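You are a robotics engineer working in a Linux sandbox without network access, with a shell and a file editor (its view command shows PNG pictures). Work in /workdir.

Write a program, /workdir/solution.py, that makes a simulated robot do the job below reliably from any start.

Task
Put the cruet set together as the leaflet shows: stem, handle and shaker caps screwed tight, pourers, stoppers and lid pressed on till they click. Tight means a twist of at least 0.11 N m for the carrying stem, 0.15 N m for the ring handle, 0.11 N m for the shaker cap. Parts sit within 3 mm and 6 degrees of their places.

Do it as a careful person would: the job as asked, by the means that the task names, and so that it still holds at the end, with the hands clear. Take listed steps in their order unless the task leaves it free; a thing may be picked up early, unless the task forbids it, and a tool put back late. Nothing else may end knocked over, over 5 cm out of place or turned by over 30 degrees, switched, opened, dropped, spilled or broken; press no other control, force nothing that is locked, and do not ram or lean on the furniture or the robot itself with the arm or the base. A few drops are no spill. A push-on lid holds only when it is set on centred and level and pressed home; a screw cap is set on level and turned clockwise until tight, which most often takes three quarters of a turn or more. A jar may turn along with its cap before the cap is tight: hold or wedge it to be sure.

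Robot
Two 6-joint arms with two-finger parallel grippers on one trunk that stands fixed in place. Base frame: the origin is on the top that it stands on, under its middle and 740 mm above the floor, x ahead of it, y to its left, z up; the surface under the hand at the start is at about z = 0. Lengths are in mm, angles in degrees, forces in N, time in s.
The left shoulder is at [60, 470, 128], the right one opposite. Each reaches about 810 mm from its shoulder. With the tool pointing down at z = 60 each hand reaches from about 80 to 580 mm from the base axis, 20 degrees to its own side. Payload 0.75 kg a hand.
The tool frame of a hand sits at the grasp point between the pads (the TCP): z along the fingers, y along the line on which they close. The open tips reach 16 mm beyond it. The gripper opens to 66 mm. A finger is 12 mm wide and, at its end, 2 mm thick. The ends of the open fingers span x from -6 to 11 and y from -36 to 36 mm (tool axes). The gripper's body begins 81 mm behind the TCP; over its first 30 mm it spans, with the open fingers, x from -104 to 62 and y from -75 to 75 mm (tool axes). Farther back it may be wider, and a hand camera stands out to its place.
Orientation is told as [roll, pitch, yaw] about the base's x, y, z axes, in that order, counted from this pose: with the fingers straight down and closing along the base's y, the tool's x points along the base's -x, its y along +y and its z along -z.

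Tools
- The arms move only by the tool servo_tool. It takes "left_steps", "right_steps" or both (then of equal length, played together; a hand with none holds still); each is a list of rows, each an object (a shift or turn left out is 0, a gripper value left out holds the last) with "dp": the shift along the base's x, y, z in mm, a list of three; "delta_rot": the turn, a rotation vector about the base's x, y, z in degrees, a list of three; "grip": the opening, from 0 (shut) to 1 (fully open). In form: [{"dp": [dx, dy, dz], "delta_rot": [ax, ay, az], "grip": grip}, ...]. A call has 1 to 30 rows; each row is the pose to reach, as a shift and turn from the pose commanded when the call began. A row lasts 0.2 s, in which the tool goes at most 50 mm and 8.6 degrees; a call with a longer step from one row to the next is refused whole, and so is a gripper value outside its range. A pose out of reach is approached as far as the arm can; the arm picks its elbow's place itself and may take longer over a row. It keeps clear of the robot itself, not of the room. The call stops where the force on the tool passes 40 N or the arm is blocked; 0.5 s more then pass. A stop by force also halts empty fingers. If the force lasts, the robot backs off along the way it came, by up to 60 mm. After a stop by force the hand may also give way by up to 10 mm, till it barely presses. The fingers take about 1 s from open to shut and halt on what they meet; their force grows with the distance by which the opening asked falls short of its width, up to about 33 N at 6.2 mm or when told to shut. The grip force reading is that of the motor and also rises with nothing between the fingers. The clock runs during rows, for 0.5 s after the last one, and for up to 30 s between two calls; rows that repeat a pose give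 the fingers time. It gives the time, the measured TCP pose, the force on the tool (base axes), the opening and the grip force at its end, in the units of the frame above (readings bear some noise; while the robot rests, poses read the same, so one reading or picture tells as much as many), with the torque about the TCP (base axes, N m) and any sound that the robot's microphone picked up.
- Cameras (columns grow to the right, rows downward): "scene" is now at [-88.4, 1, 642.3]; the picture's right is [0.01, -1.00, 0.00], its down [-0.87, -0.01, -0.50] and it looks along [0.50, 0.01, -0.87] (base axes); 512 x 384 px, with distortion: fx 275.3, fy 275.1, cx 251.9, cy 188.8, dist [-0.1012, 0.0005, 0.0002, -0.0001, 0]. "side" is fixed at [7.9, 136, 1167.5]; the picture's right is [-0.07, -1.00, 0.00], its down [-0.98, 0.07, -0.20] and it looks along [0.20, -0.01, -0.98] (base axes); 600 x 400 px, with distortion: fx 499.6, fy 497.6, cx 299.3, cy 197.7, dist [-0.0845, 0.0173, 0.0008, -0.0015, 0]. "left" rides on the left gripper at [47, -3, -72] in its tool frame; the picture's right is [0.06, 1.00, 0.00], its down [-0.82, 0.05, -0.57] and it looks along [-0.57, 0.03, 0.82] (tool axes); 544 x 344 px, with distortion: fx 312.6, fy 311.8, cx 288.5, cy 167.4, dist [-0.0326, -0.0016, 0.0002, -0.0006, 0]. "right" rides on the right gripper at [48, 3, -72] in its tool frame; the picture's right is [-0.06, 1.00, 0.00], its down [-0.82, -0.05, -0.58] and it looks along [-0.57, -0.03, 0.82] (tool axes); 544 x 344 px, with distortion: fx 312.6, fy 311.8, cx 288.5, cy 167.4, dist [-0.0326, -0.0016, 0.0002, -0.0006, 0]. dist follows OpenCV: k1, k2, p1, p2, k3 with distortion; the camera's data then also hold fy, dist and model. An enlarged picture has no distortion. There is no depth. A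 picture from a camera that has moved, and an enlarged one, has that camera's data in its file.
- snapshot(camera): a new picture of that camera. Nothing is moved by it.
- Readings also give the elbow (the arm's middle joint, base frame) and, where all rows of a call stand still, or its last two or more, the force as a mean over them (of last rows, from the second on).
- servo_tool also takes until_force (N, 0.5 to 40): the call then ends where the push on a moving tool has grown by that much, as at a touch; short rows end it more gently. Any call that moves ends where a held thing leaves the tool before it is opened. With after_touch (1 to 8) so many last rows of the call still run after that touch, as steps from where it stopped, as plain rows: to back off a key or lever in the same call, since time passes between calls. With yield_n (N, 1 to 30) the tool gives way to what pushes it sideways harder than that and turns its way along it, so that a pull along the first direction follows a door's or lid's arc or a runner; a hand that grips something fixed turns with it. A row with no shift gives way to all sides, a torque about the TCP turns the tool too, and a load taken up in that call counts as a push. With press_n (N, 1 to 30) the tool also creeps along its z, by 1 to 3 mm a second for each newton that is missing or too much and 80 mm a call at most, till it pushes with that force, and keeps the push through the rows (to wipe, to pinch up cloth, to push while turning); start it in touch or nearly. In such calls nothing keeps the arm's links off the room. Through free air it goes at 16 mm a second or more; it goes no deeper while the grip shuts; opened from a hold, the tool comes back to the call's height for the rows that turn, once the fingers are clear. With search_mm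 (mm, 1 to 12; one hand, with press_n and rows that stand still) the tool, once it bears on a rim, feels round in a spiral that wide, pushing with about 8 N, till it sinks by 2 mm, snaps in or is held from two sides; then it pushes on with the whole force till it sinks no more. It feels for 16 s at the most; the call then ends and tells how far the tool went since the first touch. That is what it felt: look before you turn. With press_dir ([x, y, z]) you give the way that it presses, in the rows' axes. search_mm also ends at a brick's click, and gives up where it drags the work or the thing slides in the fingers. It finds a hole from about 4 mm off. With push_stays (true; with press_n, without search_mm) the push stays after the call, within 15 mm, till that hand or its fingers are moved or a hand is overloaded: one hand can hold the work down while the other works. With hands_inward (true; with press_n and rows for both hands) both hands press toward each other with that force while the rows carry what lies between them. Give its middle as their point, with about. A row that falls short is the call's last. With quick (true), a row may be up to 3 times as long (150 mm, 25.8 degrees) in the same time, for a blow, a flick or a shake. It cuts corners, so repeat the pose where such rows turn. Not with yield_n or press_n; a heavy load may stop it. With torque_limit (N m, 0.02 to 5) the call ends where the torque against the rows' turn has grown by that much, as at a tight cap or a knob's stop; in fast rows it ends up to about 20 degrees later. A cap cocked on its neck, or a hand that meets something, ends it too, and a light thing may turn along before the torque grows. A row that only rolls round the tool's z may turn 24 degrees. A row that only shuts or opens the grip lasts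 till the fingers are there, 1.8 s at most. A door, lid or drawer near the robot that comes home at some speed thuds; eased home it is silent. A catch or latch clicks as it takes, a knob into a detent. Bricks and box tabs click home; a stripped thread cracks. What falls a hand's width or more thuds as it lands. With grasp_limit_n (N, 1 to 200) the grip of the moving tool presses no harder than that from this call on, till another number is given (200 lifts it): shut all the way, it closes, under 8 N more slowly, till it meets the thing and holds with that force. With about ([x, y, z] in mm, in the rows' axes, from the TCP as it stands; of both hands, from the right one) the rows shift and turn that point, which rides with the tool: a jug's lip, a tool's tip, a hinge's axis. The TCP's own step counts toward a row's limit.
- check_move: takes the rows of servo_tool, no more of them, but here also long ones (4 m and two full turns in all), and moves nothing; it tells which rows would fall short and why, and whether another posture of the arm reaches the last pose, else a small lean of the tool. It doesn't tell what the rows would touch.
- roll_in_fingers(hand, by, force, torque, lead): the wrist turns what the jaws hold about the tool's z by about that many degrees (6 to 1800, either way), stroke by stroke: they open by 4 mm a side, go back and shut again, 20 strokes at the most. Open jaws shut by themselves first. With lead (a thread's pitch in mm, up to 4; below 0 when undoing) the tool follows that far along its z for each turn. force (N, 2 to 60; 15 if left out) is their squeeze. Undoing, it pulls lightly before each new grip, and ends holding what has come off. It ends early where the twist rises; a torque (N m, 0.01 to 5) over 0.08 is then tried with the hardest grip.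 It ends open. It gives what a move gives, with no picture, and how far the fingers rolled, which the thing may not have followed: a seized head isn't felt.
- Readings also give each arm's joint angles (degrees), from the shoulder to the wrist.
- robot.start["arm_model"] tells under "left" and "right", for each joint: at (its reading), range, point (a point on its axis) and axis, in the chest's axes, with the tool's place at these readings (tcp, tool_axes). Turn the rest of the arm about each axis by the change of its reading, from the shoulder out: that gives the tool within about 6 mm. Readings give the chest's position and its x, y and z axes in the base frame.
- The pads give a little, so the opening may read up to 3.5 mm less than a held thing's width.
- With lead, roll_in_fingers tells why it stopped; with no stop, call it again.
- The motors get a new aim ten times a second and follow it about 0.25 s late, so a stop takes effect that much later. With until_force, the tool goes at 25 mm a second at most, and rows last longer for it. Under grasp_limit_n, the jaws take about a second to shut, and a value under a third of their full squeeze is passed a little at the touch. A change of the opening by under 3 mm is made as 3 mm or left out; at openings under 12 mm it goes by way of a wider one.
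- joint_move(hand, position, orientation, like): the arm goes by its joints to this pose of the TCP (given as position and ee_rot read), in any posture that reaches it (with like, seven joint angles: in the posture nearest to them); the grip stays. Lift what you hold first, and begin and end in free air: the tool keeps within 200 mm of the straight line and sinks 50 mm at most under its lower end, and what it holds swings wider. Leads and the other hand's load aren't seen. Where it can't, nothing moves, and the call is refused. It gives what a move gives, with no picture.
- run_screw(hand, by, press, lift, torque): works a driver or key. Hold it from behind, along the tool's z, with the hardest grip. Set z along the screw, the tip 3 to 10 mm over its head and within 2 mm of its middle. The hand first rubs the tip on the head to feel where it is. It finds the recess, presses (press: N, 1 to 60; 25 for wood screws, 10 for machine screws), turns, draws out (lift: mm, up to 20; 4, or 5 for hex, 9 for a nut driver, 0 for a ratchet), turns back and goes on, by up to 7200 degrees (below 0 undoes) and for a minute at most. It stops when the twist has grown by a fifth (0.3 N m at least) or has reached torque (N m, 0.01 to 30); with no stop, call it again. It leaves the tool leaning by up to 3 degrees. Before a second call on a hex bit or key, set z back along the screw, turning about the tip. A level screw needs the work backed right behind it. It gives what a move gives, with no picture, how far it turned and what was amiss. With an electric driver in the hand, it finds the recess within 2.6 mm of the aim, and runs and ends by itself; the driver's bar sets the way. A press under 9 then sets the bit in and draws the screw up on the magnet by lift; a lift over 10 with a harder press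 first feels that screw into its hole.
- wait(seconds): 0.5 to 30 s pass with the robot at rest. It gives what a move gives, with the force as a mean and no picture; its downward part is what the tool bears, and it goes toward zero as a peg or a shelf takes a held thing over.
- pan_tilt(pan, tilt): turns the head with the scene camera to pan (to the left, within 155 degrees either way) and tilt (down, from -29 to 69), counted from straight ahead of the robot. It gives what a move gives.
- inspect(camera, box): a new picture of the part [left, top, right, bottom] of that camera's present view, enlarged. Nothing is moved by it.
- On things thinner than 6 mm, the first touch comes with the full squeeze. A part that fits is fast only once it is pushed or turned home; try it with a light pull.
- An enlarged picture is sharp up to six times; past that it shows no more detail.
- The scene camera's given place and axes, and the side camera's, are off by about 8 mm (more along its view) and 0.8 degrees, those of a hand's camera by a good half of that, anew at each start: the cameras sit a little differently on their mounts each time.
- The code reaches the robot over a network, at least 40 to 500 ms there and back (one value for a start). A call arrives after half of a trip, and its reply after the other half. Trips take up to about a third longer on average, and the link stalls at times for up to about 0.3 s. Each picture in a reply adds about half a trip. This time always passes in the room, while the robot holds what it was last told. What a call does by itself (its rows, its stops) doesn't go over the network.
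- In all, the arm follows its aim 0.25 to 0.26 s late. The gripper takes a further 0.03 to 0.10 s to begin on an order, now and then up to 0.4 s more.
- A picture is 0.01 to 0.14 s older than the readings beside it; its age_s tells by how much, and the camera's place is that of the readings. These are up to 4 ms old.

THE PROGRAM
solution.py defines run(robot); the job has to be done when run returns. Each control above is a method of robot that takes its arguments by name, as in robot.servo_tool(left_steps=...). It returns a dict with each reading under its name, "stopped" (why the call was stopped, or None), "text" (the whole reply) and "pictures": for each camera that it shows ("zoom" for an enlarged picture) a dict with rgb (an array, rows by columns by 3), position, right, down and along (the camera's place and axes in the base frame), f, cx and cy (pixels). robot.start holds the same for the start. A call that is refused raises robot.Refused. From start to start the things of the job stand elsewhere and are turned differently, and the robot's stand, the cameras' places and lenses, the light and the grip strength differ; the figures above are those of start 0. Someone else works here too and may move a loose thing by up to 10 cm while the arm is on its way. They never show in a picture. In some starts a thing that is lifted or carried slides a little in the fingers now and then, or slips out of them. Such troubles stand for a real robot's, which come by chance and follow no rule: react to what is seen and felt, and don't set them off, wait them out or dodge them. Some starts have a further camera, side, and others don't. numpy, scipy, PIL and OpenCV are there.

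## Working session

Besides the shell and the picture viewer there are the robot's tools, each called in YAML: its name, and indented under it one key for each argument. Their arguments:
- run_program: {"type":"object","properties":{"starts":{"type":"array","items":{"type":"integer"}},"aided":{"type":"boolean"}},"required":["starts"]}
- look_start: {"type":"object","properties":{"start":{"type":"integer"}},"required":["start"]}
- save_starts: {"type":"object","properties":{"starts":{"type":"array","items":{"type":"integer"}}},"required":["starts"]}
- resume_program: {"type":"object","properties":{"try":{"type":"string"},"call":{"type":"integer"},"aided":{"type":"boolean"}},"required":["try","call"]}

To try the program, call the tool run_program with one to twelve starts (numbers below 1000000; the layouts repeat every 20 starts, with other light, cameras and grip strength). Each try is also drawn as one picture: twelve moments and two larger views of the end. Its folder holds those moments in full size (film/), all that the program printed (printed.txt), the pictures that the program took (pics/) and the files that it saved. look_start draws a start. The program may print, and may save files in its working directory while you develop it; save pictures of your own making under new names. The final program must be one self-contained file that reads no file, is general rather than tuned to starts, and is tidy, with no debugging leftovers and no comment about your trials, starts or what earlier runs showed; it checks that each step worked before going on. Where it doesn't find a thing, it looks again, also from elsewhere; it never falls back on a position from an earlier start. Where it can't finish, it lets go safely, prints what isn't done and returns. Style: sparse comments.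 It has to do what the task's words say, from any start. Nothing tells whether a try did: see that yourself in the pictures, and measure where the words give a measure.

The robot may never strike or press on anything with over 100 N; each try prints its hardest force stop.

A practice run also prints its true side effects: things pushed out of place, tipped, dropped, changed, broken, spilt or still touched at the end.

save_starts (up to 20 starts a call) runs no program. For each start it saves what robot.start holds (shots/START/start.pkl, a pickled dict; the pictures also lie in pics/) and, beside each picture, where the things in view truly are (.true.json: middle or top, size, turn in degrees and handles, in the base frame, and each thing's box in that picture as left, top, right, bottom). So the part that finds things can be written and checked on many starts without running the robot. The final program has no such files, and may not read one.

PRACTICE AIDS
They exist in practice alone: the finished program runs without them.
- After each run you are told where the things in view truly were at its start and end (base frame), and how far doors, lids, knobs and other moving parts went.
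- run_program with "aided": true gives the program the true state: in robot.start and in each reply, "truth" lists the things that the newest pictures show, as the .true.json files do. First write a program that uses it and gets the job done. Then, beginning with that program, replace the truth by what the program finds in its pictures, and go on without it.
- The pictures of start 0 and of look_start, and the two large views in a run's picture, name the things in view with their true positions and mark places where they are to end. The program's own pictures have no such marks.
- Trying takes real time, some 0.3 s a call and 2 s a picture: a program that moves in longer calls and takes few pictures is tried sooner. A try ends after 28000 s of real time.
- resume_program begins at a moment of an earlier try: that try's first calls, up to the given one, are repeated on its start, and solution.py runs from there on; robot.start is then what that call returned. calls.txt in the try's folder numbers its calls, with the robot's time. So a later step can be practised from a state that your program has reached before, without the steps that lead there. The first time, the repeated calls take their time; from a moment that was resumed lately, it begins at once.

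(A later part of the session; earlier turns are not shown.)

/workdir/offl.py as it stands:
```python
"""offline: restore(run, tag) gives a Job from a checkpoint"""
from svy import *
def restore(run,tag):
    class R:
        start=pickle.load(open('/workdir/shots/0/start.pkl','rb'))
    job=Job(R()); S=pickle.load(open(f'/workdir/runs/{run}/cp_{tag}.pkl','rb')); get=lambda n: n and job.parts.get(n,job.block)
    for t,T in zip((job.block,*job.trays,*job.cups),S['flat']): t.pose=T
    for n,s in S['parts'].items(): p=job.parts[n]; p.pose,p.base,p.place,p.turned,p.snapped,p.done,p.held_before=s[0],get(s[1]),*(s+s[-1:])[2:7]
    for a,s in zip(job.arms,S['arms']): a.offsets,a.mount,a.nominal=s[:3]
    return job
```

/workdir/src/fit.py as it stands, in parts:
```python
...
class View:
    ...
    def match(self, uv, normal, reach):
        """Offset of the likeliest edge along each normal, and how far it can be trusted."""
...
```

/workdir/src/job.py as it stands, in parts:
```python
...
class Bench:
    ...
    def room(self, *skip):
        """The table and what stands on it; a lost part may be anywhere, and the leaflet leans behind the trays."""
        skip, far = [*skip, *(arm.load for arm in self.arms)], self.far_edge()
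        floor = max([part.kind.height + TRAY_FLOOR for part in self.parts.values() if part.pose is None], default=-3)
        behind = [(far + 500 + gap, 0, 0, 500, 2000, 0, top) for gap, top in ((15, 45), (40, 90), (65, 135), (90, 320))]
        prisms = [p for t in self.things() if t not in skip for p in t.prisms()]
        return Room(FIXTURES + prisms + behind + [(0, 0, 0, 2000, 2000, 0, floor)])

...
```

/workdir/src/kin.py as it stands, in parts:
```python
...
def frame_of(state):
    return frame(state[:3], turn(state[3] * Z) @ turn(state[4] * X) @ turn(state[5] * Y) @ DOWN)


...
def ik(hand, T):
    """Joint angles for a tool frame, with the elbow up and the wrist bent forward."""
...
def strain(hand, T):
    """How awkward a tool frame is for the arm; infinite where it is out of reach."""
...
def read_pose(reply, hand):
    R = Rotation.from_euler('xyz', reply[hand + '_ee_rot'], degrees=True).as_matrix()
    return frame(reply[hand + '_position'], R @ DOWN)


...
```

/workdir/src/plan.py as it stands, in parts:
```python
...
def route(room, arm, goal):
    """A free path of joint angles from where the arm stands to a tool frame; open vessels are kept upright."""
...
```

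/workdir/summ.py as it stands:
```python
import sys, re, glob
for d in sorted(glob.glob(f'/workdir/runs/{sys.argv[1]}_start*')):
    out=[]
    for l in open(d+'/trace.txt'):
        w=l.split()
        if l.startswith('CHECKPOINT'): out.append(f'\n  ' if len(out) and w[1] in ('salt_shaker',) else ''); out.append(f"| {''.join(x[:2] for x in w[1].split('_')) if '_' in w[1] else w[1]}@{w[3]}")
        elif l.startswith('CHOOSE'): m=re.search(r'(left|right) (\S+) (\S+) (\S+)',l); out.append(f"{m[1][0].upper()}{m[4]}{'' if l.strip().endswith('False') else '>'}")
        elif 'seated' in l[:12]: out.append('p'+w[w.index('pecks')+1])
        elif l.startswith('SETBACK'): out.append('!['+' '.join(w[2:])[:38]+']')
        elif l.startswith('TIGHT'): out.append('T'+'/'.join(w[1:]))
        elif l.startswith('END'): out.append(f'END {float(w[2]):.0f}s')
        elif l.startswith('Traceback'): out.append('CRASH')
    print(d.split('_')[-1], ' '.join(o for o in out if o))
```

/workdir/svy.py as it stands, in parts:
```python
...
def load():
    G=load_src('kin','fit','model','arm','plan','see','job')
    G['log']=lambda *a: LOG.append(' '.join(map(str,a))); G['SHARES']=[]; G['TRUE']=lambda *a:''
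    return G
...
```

```bash
cd /workdir
python3 summ.py 026; grep -n -v '^#' runs/026_start233/trace.txt | sed -n '/CHECKPOINT oil_pourer/,$p' | cut -c1-200 | head -70
```

```text
start222 | stem@50 L25 p1 T1508/9/30 | oicr@166 L25 p1 | vicr@199 R10 p1 | oipo@233 L73 p1 | vipo@281 R0 p1 | oist@326 L78 L78 p1 | vist@378 R88 p1 
   | sash@423 L20 p1 | pesh@456 R15 p1 | saca@487 L10 p1 T560/8/40 | peca@574 R0 p1 T548/9/40 | pot@650 L10 p2 | lid@694 R5 p1 | ring@729 R5 p2 T1471/12/66 END 1323s
start224 | stem@50 L15 p4 T1508/11/32 | oicr@185 L10 p3 | vicr@233 R10 p1 | oipo@267 L90> R68 p8 | vipo@397 R0 p1 | oist@444 L5 p4 | vist@519 R0 p3 
   | sash@582 L15 p4 | pesh@638 R15 p2 | saca@680 L10 p1 T578/13/51 | peca@784 R10 p1 T572/9/50 | pot@865 L15 p4 | lid@923 R5 p1 | ring@969 R15 p2 T1460/9/35 END 1776s
start227 | stem@50 L15 p1 T1478/13/34 | oicr@158 L10 ![oil cruet does not go into its place] ![oil cruet does not go into its place] ![oil cruet does not go into its place] L20 p16 | vicr@871 R10 p1 | oipo@902 L68 p1 | vipo@948 R63 R68 p1 | oist@998 L78 p2 | vist@1053 R88 ![vinegar stopper is not where it was se] R68 R115> ![fingers do not get down to the vinegar] R110> R68 p7 
   | sash@1203 L15 p5 | pesh@1268 R15 p2 | saca@1312 L5 p1 T548/13/40 | peca@1403 R5 p1 T548/12/60 | pot@1495 L15 p1 | lid@1528 R5 p1 | ring@1573 R0 p1 T1466/14/39 END 2560s
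start228 | stem@48 L25 p2 T1484/15/39 | oicr@159 L35 p1 | vicr@190 R10 p1 | oipo@223 L30 p1 | vipo@276 R68 p1 | oist@322 L78 p8 | vist@433 R88 p1 
   | sash@480 L15 p3 | pesh@527 R15 p1 | saca@561 L15 p1 T558/15/68 | peca@650 R0 p1 T560/14/38 | pot@729 L15 p1 | lid@763 R5 p1 | ring@808 R0 p2 T1478/15/39 END 1620s
start229 | stem@50 L0 p1 T1460/10/38 | oicr@151 L10 p2 | vicr@189 R10 p1 | oipo@221 L0 p2 | vipo@276 R63 p2 | oist@329 L73 p1 | vist@376 R10 p2 
   | sash@430 L15> R15 R15 p3 | pesh@500 R15 p3 | saca@543 L0 p1 T554/11/44 | peca@635 R0 p1 T548/13/51 | pot@713 L5 p4 | lid@772 R5 p1 | ring@816 R15 p1 T1477/11/38 END 1418s
start231 | stem@50 L15 p1 T1460/11/40 | oicr@152 L10 p2 | vicr@190 R10 p1 | oipo@222 L5 p1 | vipo@270 R90> R68 ![vinegar pourer is not where it was see] R63 p1 | oist@342 L88 p5 | vist@424 R73 p1 
   | sash@471 L15 p1 | pesh@504 R15 p1 | saca@536 L10 p1 T554/13/67 | peca@614 R5 p1 T548/11/58 | pot@702 L10 p1 | lid@739 R5 p1 | ring@785 R0 p1 T1465/12/38 END 1442s
start232 | stem@50 L5 p1 T1490/11/33 | oicr@154 L10 p1 | vicr@187 R10 p3 | oipo@236 L68 p2 | vipo@291 R0 p1 | oist@334 L0 p1 | vist@381 R0 p2 
   | sash@437 L15 p2 | pesh@476 R15 p1 | saca@510 L10 p1 T548/12/49 | peca@594 R10 p1 T548/12/57 | pot@679 L10 p1 | lid@713 R5 p1 | ring@746 R5 p1 T1466/12/39 END 1572s
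start233 | stem@50 L5 p1 T1460/13/36 | oicr@152 L10 p1 | vicr@186 R20 p1 | oipo@218 L90> L78 ![fingers do not get down to the oil pou] L73 ![fingers do not get down to the oil pou] L73 ![fingers do not get down to the oil pou] L88 ![fingers do not get down to the oil pou] L73 ![fingers do not get down to the oil pou] L78 ![fingers do not get down to the oil pou] L88 ![fingers do not get down to the oil pou] END 607s
start234 | stem@50 L10 p4 T1466/12/37 | oicr@181 L10 ![oil cruet does not go into its place] p12 | vicr@496 R10 p1 | oipo@528 L78 p1 | vipo@578 R105> R63 p8 | oist@700 L88 p1 | vist@747 R68 R73 p13 
   | sash@902 L30 p1 | pesh@934 R20 p16 | saca@1088 L10 ![fingers do not get down to the salt ca] L5 ![salt cap is not where it was seen] L105> ![salt cap is not where it was seen] ![salt cap is not to be found] L25 ![fingers do not get down to the salt ca] L0 ![fingers do not get down to the salt ca] L15 ![fingers do not get down to the salt ca] END 1790s
start235 | stem@48 L5 p2 T1502/12/31 | oicr@173 L25 p1 | vicr@204 R10 p1 | oipo@237 L90> L68 p2 | vipo@310 R10 p1 | oist@358 L78 p2 | vist@414 R88 p1 
   | sash@465 L15 p1 | pesh@498 R5> L15 p1 | saca@552 L0 p1 T548/11/43 | peca@641 L35 p1 T572/10/42 | pot@724 L15 p2 | lid@765 L20 p1 | ring@814 R5> L5 ![ring does not go into its place] ![ring cannot be brought to its place as] L5 p1 T1464/12/41 END 1920s
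start236 | stem@50 L10 p1 T1460/10/37 | oicr@154 L10 p1 | vicr@188 R10 p1 | oipo@219 L68 p1 | vipo@268 R0 p1 | oist@315 L90> L78 p5 | vist@415 R68 p3 
   | sash@478 L30 ![salt shaker is not where it was seen] L30 ![salt shaker has shifted too far in the] ![salt shaker has shifted too far in the] L30 p2 | pesh@664 R15 p1 | saca@701 L20 p1 T560/10/62 | peca@792 R0 p1 T548/13/55 | pot@874 R20 p1 | lid@911 R5 p1 | ring@953 R0 p1 T1460/12/40 END 1875s
start238 | stem@50 L5 p2 T1472/13/38 | oicr@162 L10 p7 | vicr@245 R20 p1 | oipo@275 L68 p1 | vipo@324 R68 p2 | oist@377 L78 L83 p7 | vist@477 R73 p1 
   | sash@526 L35 p10 | pesh@631 R15 p1 | saca@666 L0 p5 T566/13/36 | peca@787 R0 p1 T554/14/53 | pot@873 L5 p1 | lid@907 R5 p1 | ring@941 R10> L10 p1 T1459/15/38 END 1639s
349:CHECKPOINT oil_pourer call 218 t 378.6
351:   survey block 0.86
352:   survey tray 0.93
353:   survey tray 0.93
354:   survey oilcr=0.80 oilpo=0.82 oilst=0.80 vincr=0.79 vinpo=0.86 vinst=0.79 potpo=0.71 pepsh=0.61 lidli=0.75 stest=0.74 rinri=0.84 salca=0.82 pepca=0.82 salsh=0.72
355:   survey cup 0.73 [  2.8 -60.8   3.9]
356:   survey cup 0.27 [-70.5  91.1   3.8]
357:SURVEY call 225 t 385.1 cpu 2.6 unknown [] off [('oil pourer', '<oil pourer 298,314 z2-32 y-66 t92 err [-5.8  2.4  0.3]>'), ('oil stopper', '<oil stopper 386,238 z2-22 y-33 t90 err [-6.5  0.9 -0. 
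358:CHOOSE oil pourer left 15.6 58.7 90 [293.4 315.6  29.7 -32.9   0.2  -0. ] ends (array([209.3, 416.2,  13.4]), array([-0.5, -0.9,  0. ]))
361:   options [(0.8, -123), (0.8, -120), (0.44, 60), (0.21, -40), (0.2, 120), (0.2, 180)]
362:   fit 38 OIL_POURER call 228 share 0.80 n 255 moved [ 4.8 -1.1  0.4  1.7 -1.   0.9] at [307.2 331.   17.8]
363:   found [ 4.8 -1.1  0.4  1.7 -1.1  0.9] <oil pourer 298,314 z2-32 y-66 t92 err [-0.7  1.2  0.1]>
366:   settle 0 20.74415731835505 [-0.2 -0.4  1.4]
368:   settle 1 5 [ 0.5 -0.3  0.3]
370:   settle 2 0 [ 0.3 -0.6  1. ]
372:   fit 39 OIL_POURER call 234 share 0.75 n 236 moved [-0.5  0.2  0.8 -0.1  0.1  0.1] at [305.8 330.7  18.9]
374:   fit 40 OIL_POURER call 236 share 0.89 n 236 moved [ 0.4 -0.1 -0.5  0.2 -0.1 -0.1] at [306.5 331.2  45. ]
376:   fit 41 OIL_POURER call 238 share 0.88 n 236 moved [-0.1  0.1  0.   0.  -0.   0.1] at [209.6 415.1  45.7]
378:   settle 0 12 [ 1.  -1.1  2.6]
380:   settle 1 0 [ 0.  -0.9 -0.5]
384:CHOOSE oil pourer left 2.4 2.4 78 [201.5 398.6  25.7  60.    9.  -12. ]  False
387:   options [(0.73, -120), (0.73, -120), (0.47, 60), (0.25, 1), (0.23, -60), (0.22, 180)]
388:   fit 42 OIL_POURER call 246 share 0.73 n 267 moved [-7.4  2.6  0.4  2.3 -1.2  1.4] at [201.9 418.7  13.8]
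389:   found [-7.4  2.6  0.4  2.2 -1.3  1.4] <oil pourer 194,400 z-5-32 y155 t92 err [-1.   2.4 -0. ]>
392:   settle 0 21.489906511443536 [-1.1 -1.8  0.6]
394:     TEXT left hand out of reach, approached as far as the arm can: row 2 (row 2: the arm would meet the robot's body; short by 5.0 mm and 0.0 degrees)
395:   settle 1 5 [ 1.6 -1.3 11.1]
397:     TEXT left hand out of reach, approached as far as the arm can: row 1 (row 1: the arm would meet the robot's body; short by 8.0 mm and 0.0 degrees)
398:   settle 2 0 [ 2.3 -1.6 15.9]
399:SETBACK the fingers do not get down to the oil pourer
402:   survey block 0.86
403:   survey tray 0.94
404:   survey tray 0.89
405:   survey oilcr=0.80 oilpo=0.80 oilst=0.84 vincr=0.79 vinpo=0.85 vinst=0.79 potpo=0.71 pepsh=0.60 lidli=0.74 stest=0.75 rinri=0.85 salca=0.83 pepca=0.82 salsh=0.69
406:   survey cup 0.71 [  3.6 -61.3   3.9]
407:   survey cup 0.28 [-68.2  91.1   3.8]
408:SURVEY call 258 t 457.5 cpu 2.5 unknown [] off [('oil pourer', '<oil pourer 194,400 z-5-32 y155 t92 err [-6.9  2.6 -0. ]>'), ('oil stopper', '<oil stopper 386,238 z2-22 y-33 t90 err [-6.4  1.  -0.
409:CHOOSE oil pourer left 11.6 11.6 73 [187.8 399.9  25.1  61.2   9.  -19.6]  False
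412:   options [(0.74, -120), (0.74, -119), (0.5, 60), (0.23, 1), (0.2, 140), (0.2, 160)]
413:   fit 43 OIL_POURER call 261 share 0.74 n 314 moved [ 5.5 -0.   0.6  2.3 -1.3  1.1] at [201.9 418.7  14. ]
414:   found [ 5.7 -0.1  0.2  0.1 -0.1  0.3] <oil pourer 194,400 z-5-32 y155 t92 err [-1.1  2.4  0.2]>
417:   settle 0 21.498169864040726 [ 4.6 -4.  20.7]
419:     TEXT left hand out of reach, approached as far as the arm can: row 3 (row 3: the arm would meet the robot's body; short by 6.0 mm and 0.0 degrees)
420:   settle 1 5 [ 2.6  0.4 20.6]
422:     TEXT left hand out of reach, approached as far as the arm can: row 2 (row 2: the arm would meet the robot's body; short by 5.0 mm and 0.0 degrees)
423:   settle 2 0 [ 3.2  0.1 25.4]
424:SETBACK the fingers do not get down to the oil pourer
427:   survey block 0.86
428:   survey tray 0.93
429:   survey tray 0.89
430:   survey oilcr=0.80 oilpo=0.79 oilst=0.85 vincr=0.78 vinpo=0.85 vinst=0.79 potpo=0.71 pepsh=0.60 lidli=0.76 stest=0.74 rinri=0.85 salca=0.83 pepca=0.80 salsh=0.68
431:   survey cup 0.7 [  1.4 -61.1   3.9]
432:   survey cup 0.27 [-66.8  90.1   3.8]
433:SURVEY call 273 t 476.2 cpu 2.3 unknown [] off [('oil pourer', '<oil pourer 194,400 z-5-32 y155 t92 err [-7.   2.5  0.2]>'), ('oil stopper', '<oil stopper 386,238 z2-22 y-33 t90 err [-6.4  1.  -0.
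434:CHOOSE oil pourer left 11.8 11.8 73 [187.7 399.7  25.2  61.2   9.  -19.7]  False
437:   options [(0.78, -119), (0.78, -120), (0.56, 60), (0.23, 1), (0.21, 120), (0.2, -60)]
438:   fit 44 OIL_POURER call 276 share 0.78 n 262 moved [ 5.8  0.2 -0.4 -0.4  0.2  0.3] at [201.9 419.   13.6]
439:   found [ 5.8  0.2 -0.4 -0.4  0.2  0.3] <oil pourer 194,400 z-5-32 y155 t92 err [-1.1  2.6 -0.1]>
442:   settle 0 21.456404738653205 [ 5.7 -5.2 32. ]
444:   settle 1 5 [ 3.  -0.8 25.4]
446:   settle 2 0 [ 3.2 -0.9 25. ]
447:SETBACK the fingers do not get down to the oil pourer
450:   survey block 0.86
451:   survey tray 0.93
452:   survey tray 0.89
453:   survey oilcr=0.79 oilpo=0.79 oilst=0.85 vincr=0.78 vinpo=0.86 vinst=0.79 potpo=0.70 pepsh=0.61 lidli=0.75 stest=0.73 rinri=0.84 salca=0.82 pepca=0.82 salsh=0.69
454:   survey cup 0.7 [  3.6 -61.3   3.9]
455:   survey cup 0.3 [-70.2  92.2   3.8]
456:SURVEY call 288 t 495.2 cpu 2.5 unknown [] off [('oil pourer', '<oil pourer 194,400 z-5-32 y155 t92 err [-6.9  2.7 -0.1]>'), ('oil stopper', '<oil stopper 386,238 z2-22 y-33 t90 err [-6.3  1.  -0.
457:CHOOSE oil pourer left 11.9 11.9 88 [189.4 402.8  25.2  61.1   9.   -4.2]  False
```

```bash
cd /workdir && grep -c "robot's body" runs/02[0346]_start*/trace.txt | grep -v ':0'; grep -h "TEXT" runs/02[46]_start*/trace.txt | grep -v "heard" | sed 's/[0-9.]\+/N/g' | cut -c1-150 | sort | uniq -c | sort -rn | head; grep -n '' runs/026_start234/trace.txt | sed -n '/CHECKPOINT salt_cap/,$p' | grep -v 'survey \(block\|tray\|cup\|oil\)' | cut -c1-230 | head -48
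```

```text
runs/026_start233/trace.txt:4
runs/026_start234/trace.txt:1
    364      TEXT stops so far: N, the hardest at N N
     18      TEXT left hand out of reach, approached as far as the arm can: row N (row N: joint N at its end (N is at the shoulder); short by N mm and N degre
      5      TEXT left hand out of reach, approached as far as the arm can: row N (row N: the arm would meet the robot's body; short by N mm and N degrees)
      2      TEXT left hand out of reach, approached as far as the arm can: row N (row N: the arm is stretched; short by N mm and N degrees)
      1      TEXT stops so far: N, the hardest at N N | stopped in row N (left hand): the force on the tool passed its limit at N N (the readings are from aft
      1      TEXT stopped in row N (right hand): the torque grew by the amount asked; the commanded pose is now the measured one
      1      TEXT stopped in row N (left hand): the held thing left the tool; the commanded pose is now the measured one
      1      TEXT left hand out of reach, approached as far as the arm can: row N (row N: the arm can't take that pose from this posture; short by N mm and N 
1802:CHECKPOINT salt_cap call 1088 t 1423.7
1803:#1089 t=1425.3 servo_tool left n=9 [[4.0, -0.4, 1.9], [0.1, -0.3, -0.5]]  -> p=[121.2, 540.6, 327.9] r=[1.7, -29.2, 6.2] F=[3.7, 0.0, -4.9] M=[-0.01, 0.11, 0.16] w=43.0 g=0.1 
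1804:     TEXT left hand out of reach, approached as far as the arm can: row 3 (row 3: joint 5 at its end (1 is at the shoulder); short by 33.0 mm and 7.0 degrees)
1805:#1090 t=1429.7 servo_tool right n=19 [[-79.6, -430.5, 119.2], [-27.7, -14.6, 94.4]]  -> p=[258.0, -534.5, 243.9] r=[1.8, -2.1, -21.3] F=[5.1, -0.8, 3.9] M=[0.03, -0.1, -0.06] w=43.0 g=0.1 
1810:   seek oil pourer 0.26 (array([248.3,   5.3, 106. ]), array([-0.,  0.,  1.])) <oil pourer 244,9 z106-143 y163 t0 err [ 4.3 -3.7 -0.4]>
1813:SURVEY call 1096 t 1429.7 cpu 3.1 unknown [] off [('block', '<block 287,-50 z0-46 y-24 t0 err [ 3.3 -3.9  0. ]>'), ('stem', '<stem 302,-17 z35-165 y-174 t0 err [ 3.7 -4.4  0. ]>'), ('oil cruet', '<oil cruet 244,9 z13-118 y44 
1814:CHOOSE salt cap left 0.8 0.8 10 [241.9 191.6  24.5  45.    0.   10. ]  False
1815:#1097 t=1434.6 servo_tool left n=16 [[25.5, -1.2, -15.9], [-23.7, -10.5, 10.2]]  -> p=[121.2, 541.1, 328.7] r=[2.0, -29.3, 6.1] F=[-0.2, -2.2, -3.7] M=[-0.09, -0.01, -0.03] w=43.0 g=0.0 
1816:     TEXT left hand out of reach, approached as far as the arm can: row 1 (row 1: joint 5 at its end (1 is at the shoulder); short by 37.0 mm and 8.0 degrees)
1817:#1098 t=1438.9 servo_tool left n=15 [[-32.3, -352.2, -179.7], [14.4, 17.8, 10.3]]  -> p=[90.4, 196.4, 146.9] r=[21.5, -13.9, 8.8] F=[0.1, 8.5, -1.7] M=[0.09, -0.02, -0.11] w=43.0 g=0.1 
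1818:#1099 t=1439.9 servo_tool left n=1 [0.9]  -> p=[89.7, 195.4, 146.8] r=[21.4, -13.8, 9.2] F=[1.0, 8.4, -3.0] M=[-0.16, -0.01, -0.02] w=60.2 g=0.0 
1819:   fit 179 CAP call 1100 share 0.68 n 64 moved [-3.5 -0.5 -1.6 -0.   0.1 -0.1] at [235.8 188.6   2.5]
1820:   found [-3.5 -0.5 -1.6  0.   0.   0. ] <salt cap 234,191 z4-19 y-89 t0 err [ 1.8 -2.4 -1.2]>
1821:#1101 t=1441.2 servo_tool left n=1 [0.6]  -> p=[89.7, 195.0, 147.0] r=[21.4, -13.8, 9.2] F=[0.6, 7.5, -3.1] M=[-0.14, -0.05, -0.06] w=39.0 g=0.1 
1822:#1102 t=1442.8 servo_tool left n=13 [[-2.1, 0.4, -13.5], [-0.2, 0.2, -0.1]]  -> p=[-21.6, 191.5, 224.5] r=[41.9, -18.6, -20.5] F=[3.9, 8.5, -2.9] M=[-0.16, 0.05, 0.04] w=39.0 g=0.0 
1823:     TEXT left hand out of reach, approached as far as the arm can: row 5 (row 5: joint 5 at its end (1 is at the shoulder); short by 25.0 mm and 6.0 degrees)
1824:   settle 0 14.099999999999994 [-257.8   12.3  189. ]
1825:#1103 t=1444.0 servo_tool left n=3 [[2.3, 3.3, -6.7], [-1.6, -0.1, 0.8]]  -> p=[-20.6, 190.5, 216.4] r=[40.9, -19.3, -19.8] F=[-4.0, -9.6, 2.4] M=[0.13, -0.09, -0.06] w=39.0 g=0.1 
1826:   settle 1 5 [-257.1   11.2  189.8]
1827:#1104 t=1445.2 servo_tool left n=3 [[-0.1, -0.1, -4.9], [-0.0, 0.0, -0.0]]  -> p=[-20.8, 190.9, 212.1] r=[40.6, -19.3, -19.6] F=[-3.2, -8.0, 1.9] M=[0.08, -0.09, 0.02] w=39.0 g=0.1 
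1828:   settle 2 0 [-257.5   11.6  190.5]
1829:SETBACK the fingers do not get down to the salt cap
1830:#1105 t=1446.2 servo_tool left n=27 [[3.3, 349.6, 218.7], [8.1, -3.9, -23.0]]  -> p=[-30.0, 194.9, 221.4] r=[42.5, -19.2, -22.4] F=[4.7, 9.0, -3.5] M=[-0.15, 0.11, 0.02] w=39.0 g=0.0 
1831:     TEXT left hand out of reach, approached as far as the arm can: row 1 (row 1: joint 5 at its end (1 is at the shoulder); short by 21.0 mm and 5.0 degrees)
1832:#1106 t=1447.3 servo_tool left n=16 [[-141.7, -342.8, 23.1], [11.1, -10.4, -51.1]]  -> p=[-30.9, 192.8, 221.0] r=[42.6, -19.3, -22.4] F=[4.4, 8.9, -3.3] M=[-0.14, 0.04, -0.01] w=39.0 g=0.1 
1833:     TEXT left hand out of reach, approached as far as the arm can: row 1 (row 1: joint 5 at its end (1 is at the shoulder); short by 44.0 mm and 5.0 degrees)
1834:#1107 t=1450.8 servo_tool left n=15 [[141.7, 342.8, -23.1], [-11.1, 10.4, 51.1]]  -> p=[109.8, 533.3, 203.1] r=[31.3, -8.2, 30.9] F=[1.2, -4.4, 3.2] M=[-0.04, 0.07, 0.15] w=39.0 g=0.1 
1839:   seek oil pourer 0.25 (array([248.4,   5.3, 106. ]), array([-0.,  0.,  1.])) <oil pourer 244,9 z106-143 y163 t0 err [ 4.4 -3.7 -0.4]>
1842:SURVEY call 1113 t 1450.8 cpu 3.1 unknown [] off [('block', '<block 287,-50 z0-46 y-24 t0 err [ 3.3 -3.9  0. ]>'), ('stem', '<stem 302,-17 z35-165 y-174 t0 err [ 3.6 -4.3  0. ]>'), ('oil cruet', '<oil cruet 244,9 z13-118 y44 
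1843:CHOOSE salt cap left 2.3 2.3 5 [240.7 186.9  23.2 -75.    0.    5. ]  False
1844:#1114 t=1455.8 servo_tool left n=27 [[-1.6, -359.7, -192.2], [2.8, 6.7, -97.2]]  -> p=[95.9, 532.0, 198.5] r=[34.2, -9.7, 31.8] F=[5.5, -0.6, 4.6] M=[-0.03, -0.1, -0.12] w=39.2 g=0.1 
1845:     TEXT left hand out of reach, approached as far as the arm can: row 1 (row 1: the arm would meet the robot's body; short by 19.0 mm and 4.0 degrees)
1846:#1115 t=1456.7 servo_tool left n=1 [0.9]  -> p=[94.9, 532.1, 198.3] r=[34.3, -9.4, 31.9] F=[2.9, 0.0, 3.1] M=[-0.09, -0.03, -0.14] w=60.2 g=0.1 
1847:   fit 180 CAP call 1116 share 0.00 n 0 moved [0. 0. 0. 0. 0. 0.] at [240.  189.4   2.5]
1848:SETBACK the salt cap is not where it was seen
1849:#1117 t=1461.2 servo_tool left n=23 [[4.5, 360.7, 194.1], [-2.9, -6.9, 97.2]]  -> p=[27.4, 851.7, 367.7] r=[28.7, -19.3, 134.9] F=[-2.8, -12.8, -10.7] M=[0.09, -0.03, 0.01] w=60.2 g=0.0 
1850:     TEXT left hand out of reach, approached as far as the arm can: row 19 (row 19: joint 5 at its end (1 is at the shoulder); short by 23.0 mm and 4.0 degrees)
1851:#1118 t=1462.0 servo_tool left n=18 [[-152.7, 276.0, 124.7], [24.2, 17.0, 94.2]]  -> p=[27.3, 852.7, 367.7] r=[28.5, -19.5, 134.8] F=[-1.1, -9.5, -5.5] M=[-0.07, -0.02, 0.07] w=60.2 g=0.0 
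1852:     TEXT left hand out of reach, approached as far as the arm can: row 1 (row 1: joint 5 at its end (1 is at the shoulder); short by 24.0 mm and 7.0 degrees)
1853:#1119 t=1466.0 servo_tool left n=17 [[150.4, -278.5, -126.6], [-24.6, -16.8, -94.6]]  -> p=[176.6, 574.0, 244.3] r=[12.2, 1.6, 42.5] F=[3.1, 2.2, 4.3] M=[0.04, 0.1, 0.14] w=60.2 g=0.1 
1858:   seek salt cap 0.39 (array([227.7, 179.4,   4. ]), array([-0., -0.,  1.])) <salt cap 234,191 z4-19 y-89 t0 err [ -6.3 -11.6   0.3]>
1859:   seek oil pourer 0.27 (array([248.3,   5.4, 106. ]), array([-0.,  0.,  1.])) <oil pourer 244,9 z106-143 y163 t0 err [ 4.3 -3.6 -0.4]>
1860:   seek salt cap 0.37 (array([313.1, 250.5,   3.9]), array([0., 0., 1.])) <salt cap 234,191 z4-19 y-89 t0 err [79.1 59.5  0.2]>
1863:SURVEY call 1125 t 1466.0 cpu 5.8 unknown ['salt cap'] off [('block', '<block 287,-50 z0-46 y-24 t0 err [ 3.3 -3.9  0. ]>'), ('stem', '<stem 302,-17 z35-165 y-174 t0 err [ 3.7 -4.3  0. ]>'), ('oil cruet', '<oil cruet 244,9 z1
1864:#1126 t=1476.6 servo_tool left n=17 [[45.3, -291.9, -24.7], [4.8, 20.1, -62.2]]  -> p=[220.8, 282.1, 219.3] r=[20.9, 19.9, -19.2] F=[-1.9, 5.1, -3.9] M=[0.06, 0.04, -0.09] w=60.2 g=0.1 
1865:#1127 t=1477.6 servo_tool left n=1 [1.0]  -> p=[221.0, 281.8, 219.2] r=[20.9, 19.8, -19.2] F=[-3.1, 4.0, -2.4] M=[0.14, 0.01, 0.08] w=65.9 g=0.1 
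1866:   seek salt cap 0.23 (array([201.3, 278.1,   4. ]), array([ 0., -0.,  1.])) <salt cap 234,191 z4-19 y-89 t0 err [-32.7  87.1   0.3]>
1867:   seek salt cap 0.25 (array([170.7, 264.8,  15.1]), array([ 1.,  0., -0.])) <salt cap 234,191 z4-19 y-89 t0 err [-56.   73.9   3.9]>
```

```bash
cd /workdir && f=runs/026_start234/trace.txt; n=$(grep -n "out of reach" $f | head -1 | cut -d: -f1); echo $n; sed -n "$((n-14)),$((n+8))p" $f | grep -v 'survey \(block\|tray\|cup\)' | cut -c1-250; grep -n "out of reach" runs/02[46]_start*/trace.txt | grep -v 'start23[34]' | cut -c1-220
```

```text
1543
   above [-0.4  0.2 25.4]
#928 t=1239.8 servo_tool left n=4 [[3.0, 0.7, -6.5], [-0.0, 0.0, 0.3]]  -> p=[206.4, -54.7, 83.7] r=[-2.8, 34.0, 152.2] F=[-0.1, -2.3, 3.1] M=[0.13, 0.01, 0.01] w=33.1 g=33.4 
#929 t=1240.7 servo_tool left n=2 [[-0.9, -3.1, 0.9], [-0.6, -0.0, -0.1]]  -> p=[206.7, -54.7, 80.2] r=[-3.0, 34.1, 152.3] F=[-0.4, 2.2, 1.8] M=[0.18, 0.06, 0.05] w=33.1 g=32.6 
#930 t=1241.7 servo_tool left n=2 [[0.6, 2.4, -5.4], [0.4, 0.3, 0.2]]  -> p=[206.6, -54.7, 79.5] r=[-2.8, 34.1, 152.4] F=[0.9, -2.2, 3.0] M=[0.2, -0.09, 0.03] w=33.1 g=33.0 
#931 t=1243.7 servo_tool left n=7 [[0.4, 0.4, -17.2], [0.2, -0.1, -0.2]]  -> p=[206.5, -55.2, 65.5] r=[-2.7, 34.1, 152.3] F=[-2.2, -3.3, 8.4] M=[0.43, 0.19, 0.14] w=33.1 g=33.0 
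   peck -24.0 [ 0.7 -0.1  0.8] mouth 22.0
   seated salt shaker pecks 1 [0. 0.] [ 0.7 -0.1  0.8] [-0.  0.  1.]
#932 t=1244.7 servo_tool left n=1 [0.6]  -> p=[206.2, -55.0, 63.3] r=[-2.7, 34.0, 152.3] F=[-0.4, -1.3, 3.3] M=[0.11, -0.07, 0.08] w=43.0 g=0.1 
#933 t=1246.2 servo_tool left n=5 [[0.5, -2.3, 57.5], [-1.5, -0.4, 0.0]]  -> p=[207.2, -54.1, 100.8] r=[-3.2, 33.9, 151.9] F=[-0.7, 0.5, -5.9] M=[-0.11, -0.05, 0.02] w=43.0 g=0.1 
   fit 152 SHAKER call 934 share 0.79 n 255 moved [-0.9 -0.8 -0.7  0.2  0.1 -0. ] at [214.5 -56.7  12.3]
   placed salt shaker 0.79 [-0.9 -0.8  0.2] <salt shaker 213,-53 z13-75 y65 t0 err [ 1.6 -3.8 -0.7]> <block 287,-50 z0-46 y-24 t0 err [ 2.1 -4.2  0. ]>
CHECKPOINT pepper_shaker call 934 t 1246.2
#935 t=1255.8 servo_tool left n=26 [[-94.5, 424.6, 573.0], [-116.2, 99.7, 46.2]]  -> p=[118.7, 361.4, 693.7] r=[142.1, -71.1, 157.4] F=[-1.3, -1.7, -6.3] M=[0.13, -0.05, -0.05] w=43.0 g=0.0 
#936 t=1258.4 servo_tool left n=25 [[131.5, 183.3, -458.7], [32.9, 112.0, 68.0]]  -> p=[212.7, 352.3, 570.0] r=[2.4, -78.5, -40.2] F=[-0.9, 0.6, 5.7] M=[0.08, 0.19, 0.07] w=43.0 g=0.1 
     TEXT left hand out of reach, approached as far as the arm can: row 9 (row 9: the arm can't take that pose from this posture; short by 11.0 mm and 2.0 degrees)
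   survey oilcr=0.77 oilpo=0.34 oilst=0.46 vincr=0.75 vinpo=0.65 vinst=0.60 potpo=0.76 pepsh=0.69 lidli=0.74 stest=0.59 rinri=0.85 salca=0.77 pepca=0.78 salsh=0.79
   seek oil pourer 0.27 (array([248.3,   5.3, 106. ]), array([-0.,  0.,  1.])) <oil pourer 244,9 z106-143 y163 t0 err [ 4.3 -3.7 -0.4]>
SURVEY call 942 t 1258.4 cpu 3.0 unknown [] off [('block', '<block 287,-50 z0-46 y-24 t0 err [ 3.3 -4.   0. ]>'), ('stem', '<stem 302,-17 z35-165 y-174 t0 err [ 3.6 -4.4  0. ]>'), ('oil cruet', '<oil cruet 244,9 z13-118 y44 t0 err [ 4.6 -3.5 -0.5]>')
```

```bash
cd /workdir && cat > tmp/c.py <<'E'
from svy import *
import re
np.set_printoptions(precision=1,suppress=True,linewidth=200)
for l in open('/workdir/runs/026_start234/trace.txt'):
    m=re.match(r'#(\d+) t=\S+ \w+ left .*-> p=(\[.*?\]) r=(\[.*?\])',l)
    if m and 915<int(m[1])<1100 and (int(m[1])>930 or int(m[1])<926):
        T=read_pose({'left_position':eval(m[2]),'left_ee_rot':eval(m[3])},'left'); print(m[1],T[:3,3],ik('left',T),round(strain('left',T),1))
S=pickle.load(open('/workdir/shots/0/start.pkl','rb'))
print([j['range'] for j in S['arm_model']['left']['joints']] if 'joints' in S['arm_model']['left'] else S['arm_model']['left'])
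job=None
from offl import restore
job=restore('026_start234','pepper_shaker'); a=job.arms[0]
a.read=read_pose({'left_position':[207.2,-54.1,100.8],'left_ee_rot':[-3.2,33.9,151.9]},'left'); a.width=43
print(a.offsets)
T=frame_of([250,540,240,20,0,0])
for _ in range(3): print(np.array(route(job.room(),a,T)))
E
python3 - < tmp/c.py; grep -n -A3 "^#93[56]\|^935\|^936" runs/026_start234/calls.txt | cut -c1-200 | head
```

```text
916 [242.3 257.3  52.3] [ 39.3  12.  115.4  14.6  78.6  33. ] 0.0
917 [242.3 257.4  52. ] [ 39.2  12.1 115.4  14.6  78.6  32.7] 0.0
919 [242.  258.3  79. ] [ 39.2   9.5 113.1  14.3  84.1  34.3] 0.0
921 [166.2  61.  203.8] [ 80.4   4.6  90.3 -10.9  74.2 -27.8] 0.0
922 [207.7 -55.4 112.4] [  85.    28.8   77.7  -35.2   61.3 -106.7] 0.0
925 [206.7 -55.4 101. ] [  84.8   29.4   78.6  -34.8   59.8 -106.4] 0.0
931 [206.5 -55.2  65.5] [  84.9   31.8   82.   -37.3   54.9 -103.1] 0.0
932 [206.2 -55.   63.3] [  84.9   31.9   82.2  -37.3   54.7 -102.9] 0.0
933 [207.2 -54.1 100.8] [  84.8   29.2   79.1  -35.1   59.6 -107.4] 0.0
935 [118.7 361.4 693.7] [-117.2  -34.3   73.3  179.2  114.2  -12.4] inf
936 [212.7 352.3 570. ] [-133.9  -47.9   86.   167.5  139.    -8.3] inf
943 [207.8 207.8 787.9] [ 31.1   1.1  15.1  59.4  59.4 -59.2] inf
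955 [207.5 207.8 788.2] [ 31.1   1.5  14.3  59.4  59.6 -59.1] inf
956 [165.4 542.  297.1] [-48.2 -52.5 117.1   8.9  99.3 -33.7] 0.0
1089 [121.2 540.6 327.9] [-122.8  -52.   113.7   33.6  125.7  -98. ] inf
1097 [121.2 541.1 328.7] [-123.2  -52.   113.6   33.8  125.7  -98.2] inf
1098 [ 90.4 196.4 146.9] [ 90.4   1.8 107.4  -9.4  94.5 103.1] 0.0
1099 [ 89.7 195.4 146.8] [ 90.4   2.  107.2  -9.1  94.5 103.4] 0.0
{'at': [28.12, -11.31, 0.0, 93.4, 0.0, 98.79, 28.14], 'range': [[-175.0, 175.0], [-104.0, 70.0], [0.0, 0.0], [2.0, 178.0], [-175.0, 175.0], [-105.0, 126.0], [-175.0, 175.0]], 'point': [[60.0, 470.0, -48.0], [60.0, 470.0, 0.0], [60.0, 470.0, 0.0], [59.6, 470.2, 305.9], [234.3, 376.8, 333.4], [321.7, 330.1, 347.2], [320.2, 330.9, 242.5]], 'axis': [[0.0, 0.0, -1.0], [0.4714, 0.8819, 0.0], [0.0, 0.0, 0.0], [0.4714, 0.8819, 0.0], [-0.8735, 0.4669, -0.1377], [0.4714, 0.8819, 0.0], [0.0134, -0.0072, 0.9999]], 'slides': [False, False, False, False, False, False, False], 'tcp': [319.0, 331.6, 147.5], 'tool_axes': [[-0.9999, -0.0012, 0.0126], [-0.0011, 1.0, 0.0072], [-0.0126, 0.0072, -0.9999]]}
[-1.4 -0.6 -0.   4.2 -0.7 -2.3]
[[  83.4   28.6   79.1  -30.9   58.9 -109.7]
 [  81.7   24.8   77.7  -23.5   57.2  -86.2]
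 [  52.   -26.2   79.7  -10.8   80.1    2.5]
 [ -20.2  -29.7  115.6   -0.    94.1   -0.2]]
[[  83.4   28.6   79.1  -30.9   58.9 -109.7]
 [  72.   -61.7   75.1   -4.9   99.8  -88.6]
 [ -20.2  -29.7  115.6   -0.    94.1   -0.2]]
[[  83.4   28.6   79.1  -30.9   58.9 -109.7]
 [  84.4   22.    80.1  -35.6   56.4  -92.2]
 [ -19.7  -34.2  110.8   -7.5   86.2  -17.9]
 [ -20.2  -29.7  115.6   -0.    94.1   -0.2]]
935:935 1255.8 s servo_tool
936:936 1258.4 s servo_tool
937-937 1258.5 s inspect
938-938 1258.6 s inspect
939-939 1258.7 s inspect
```

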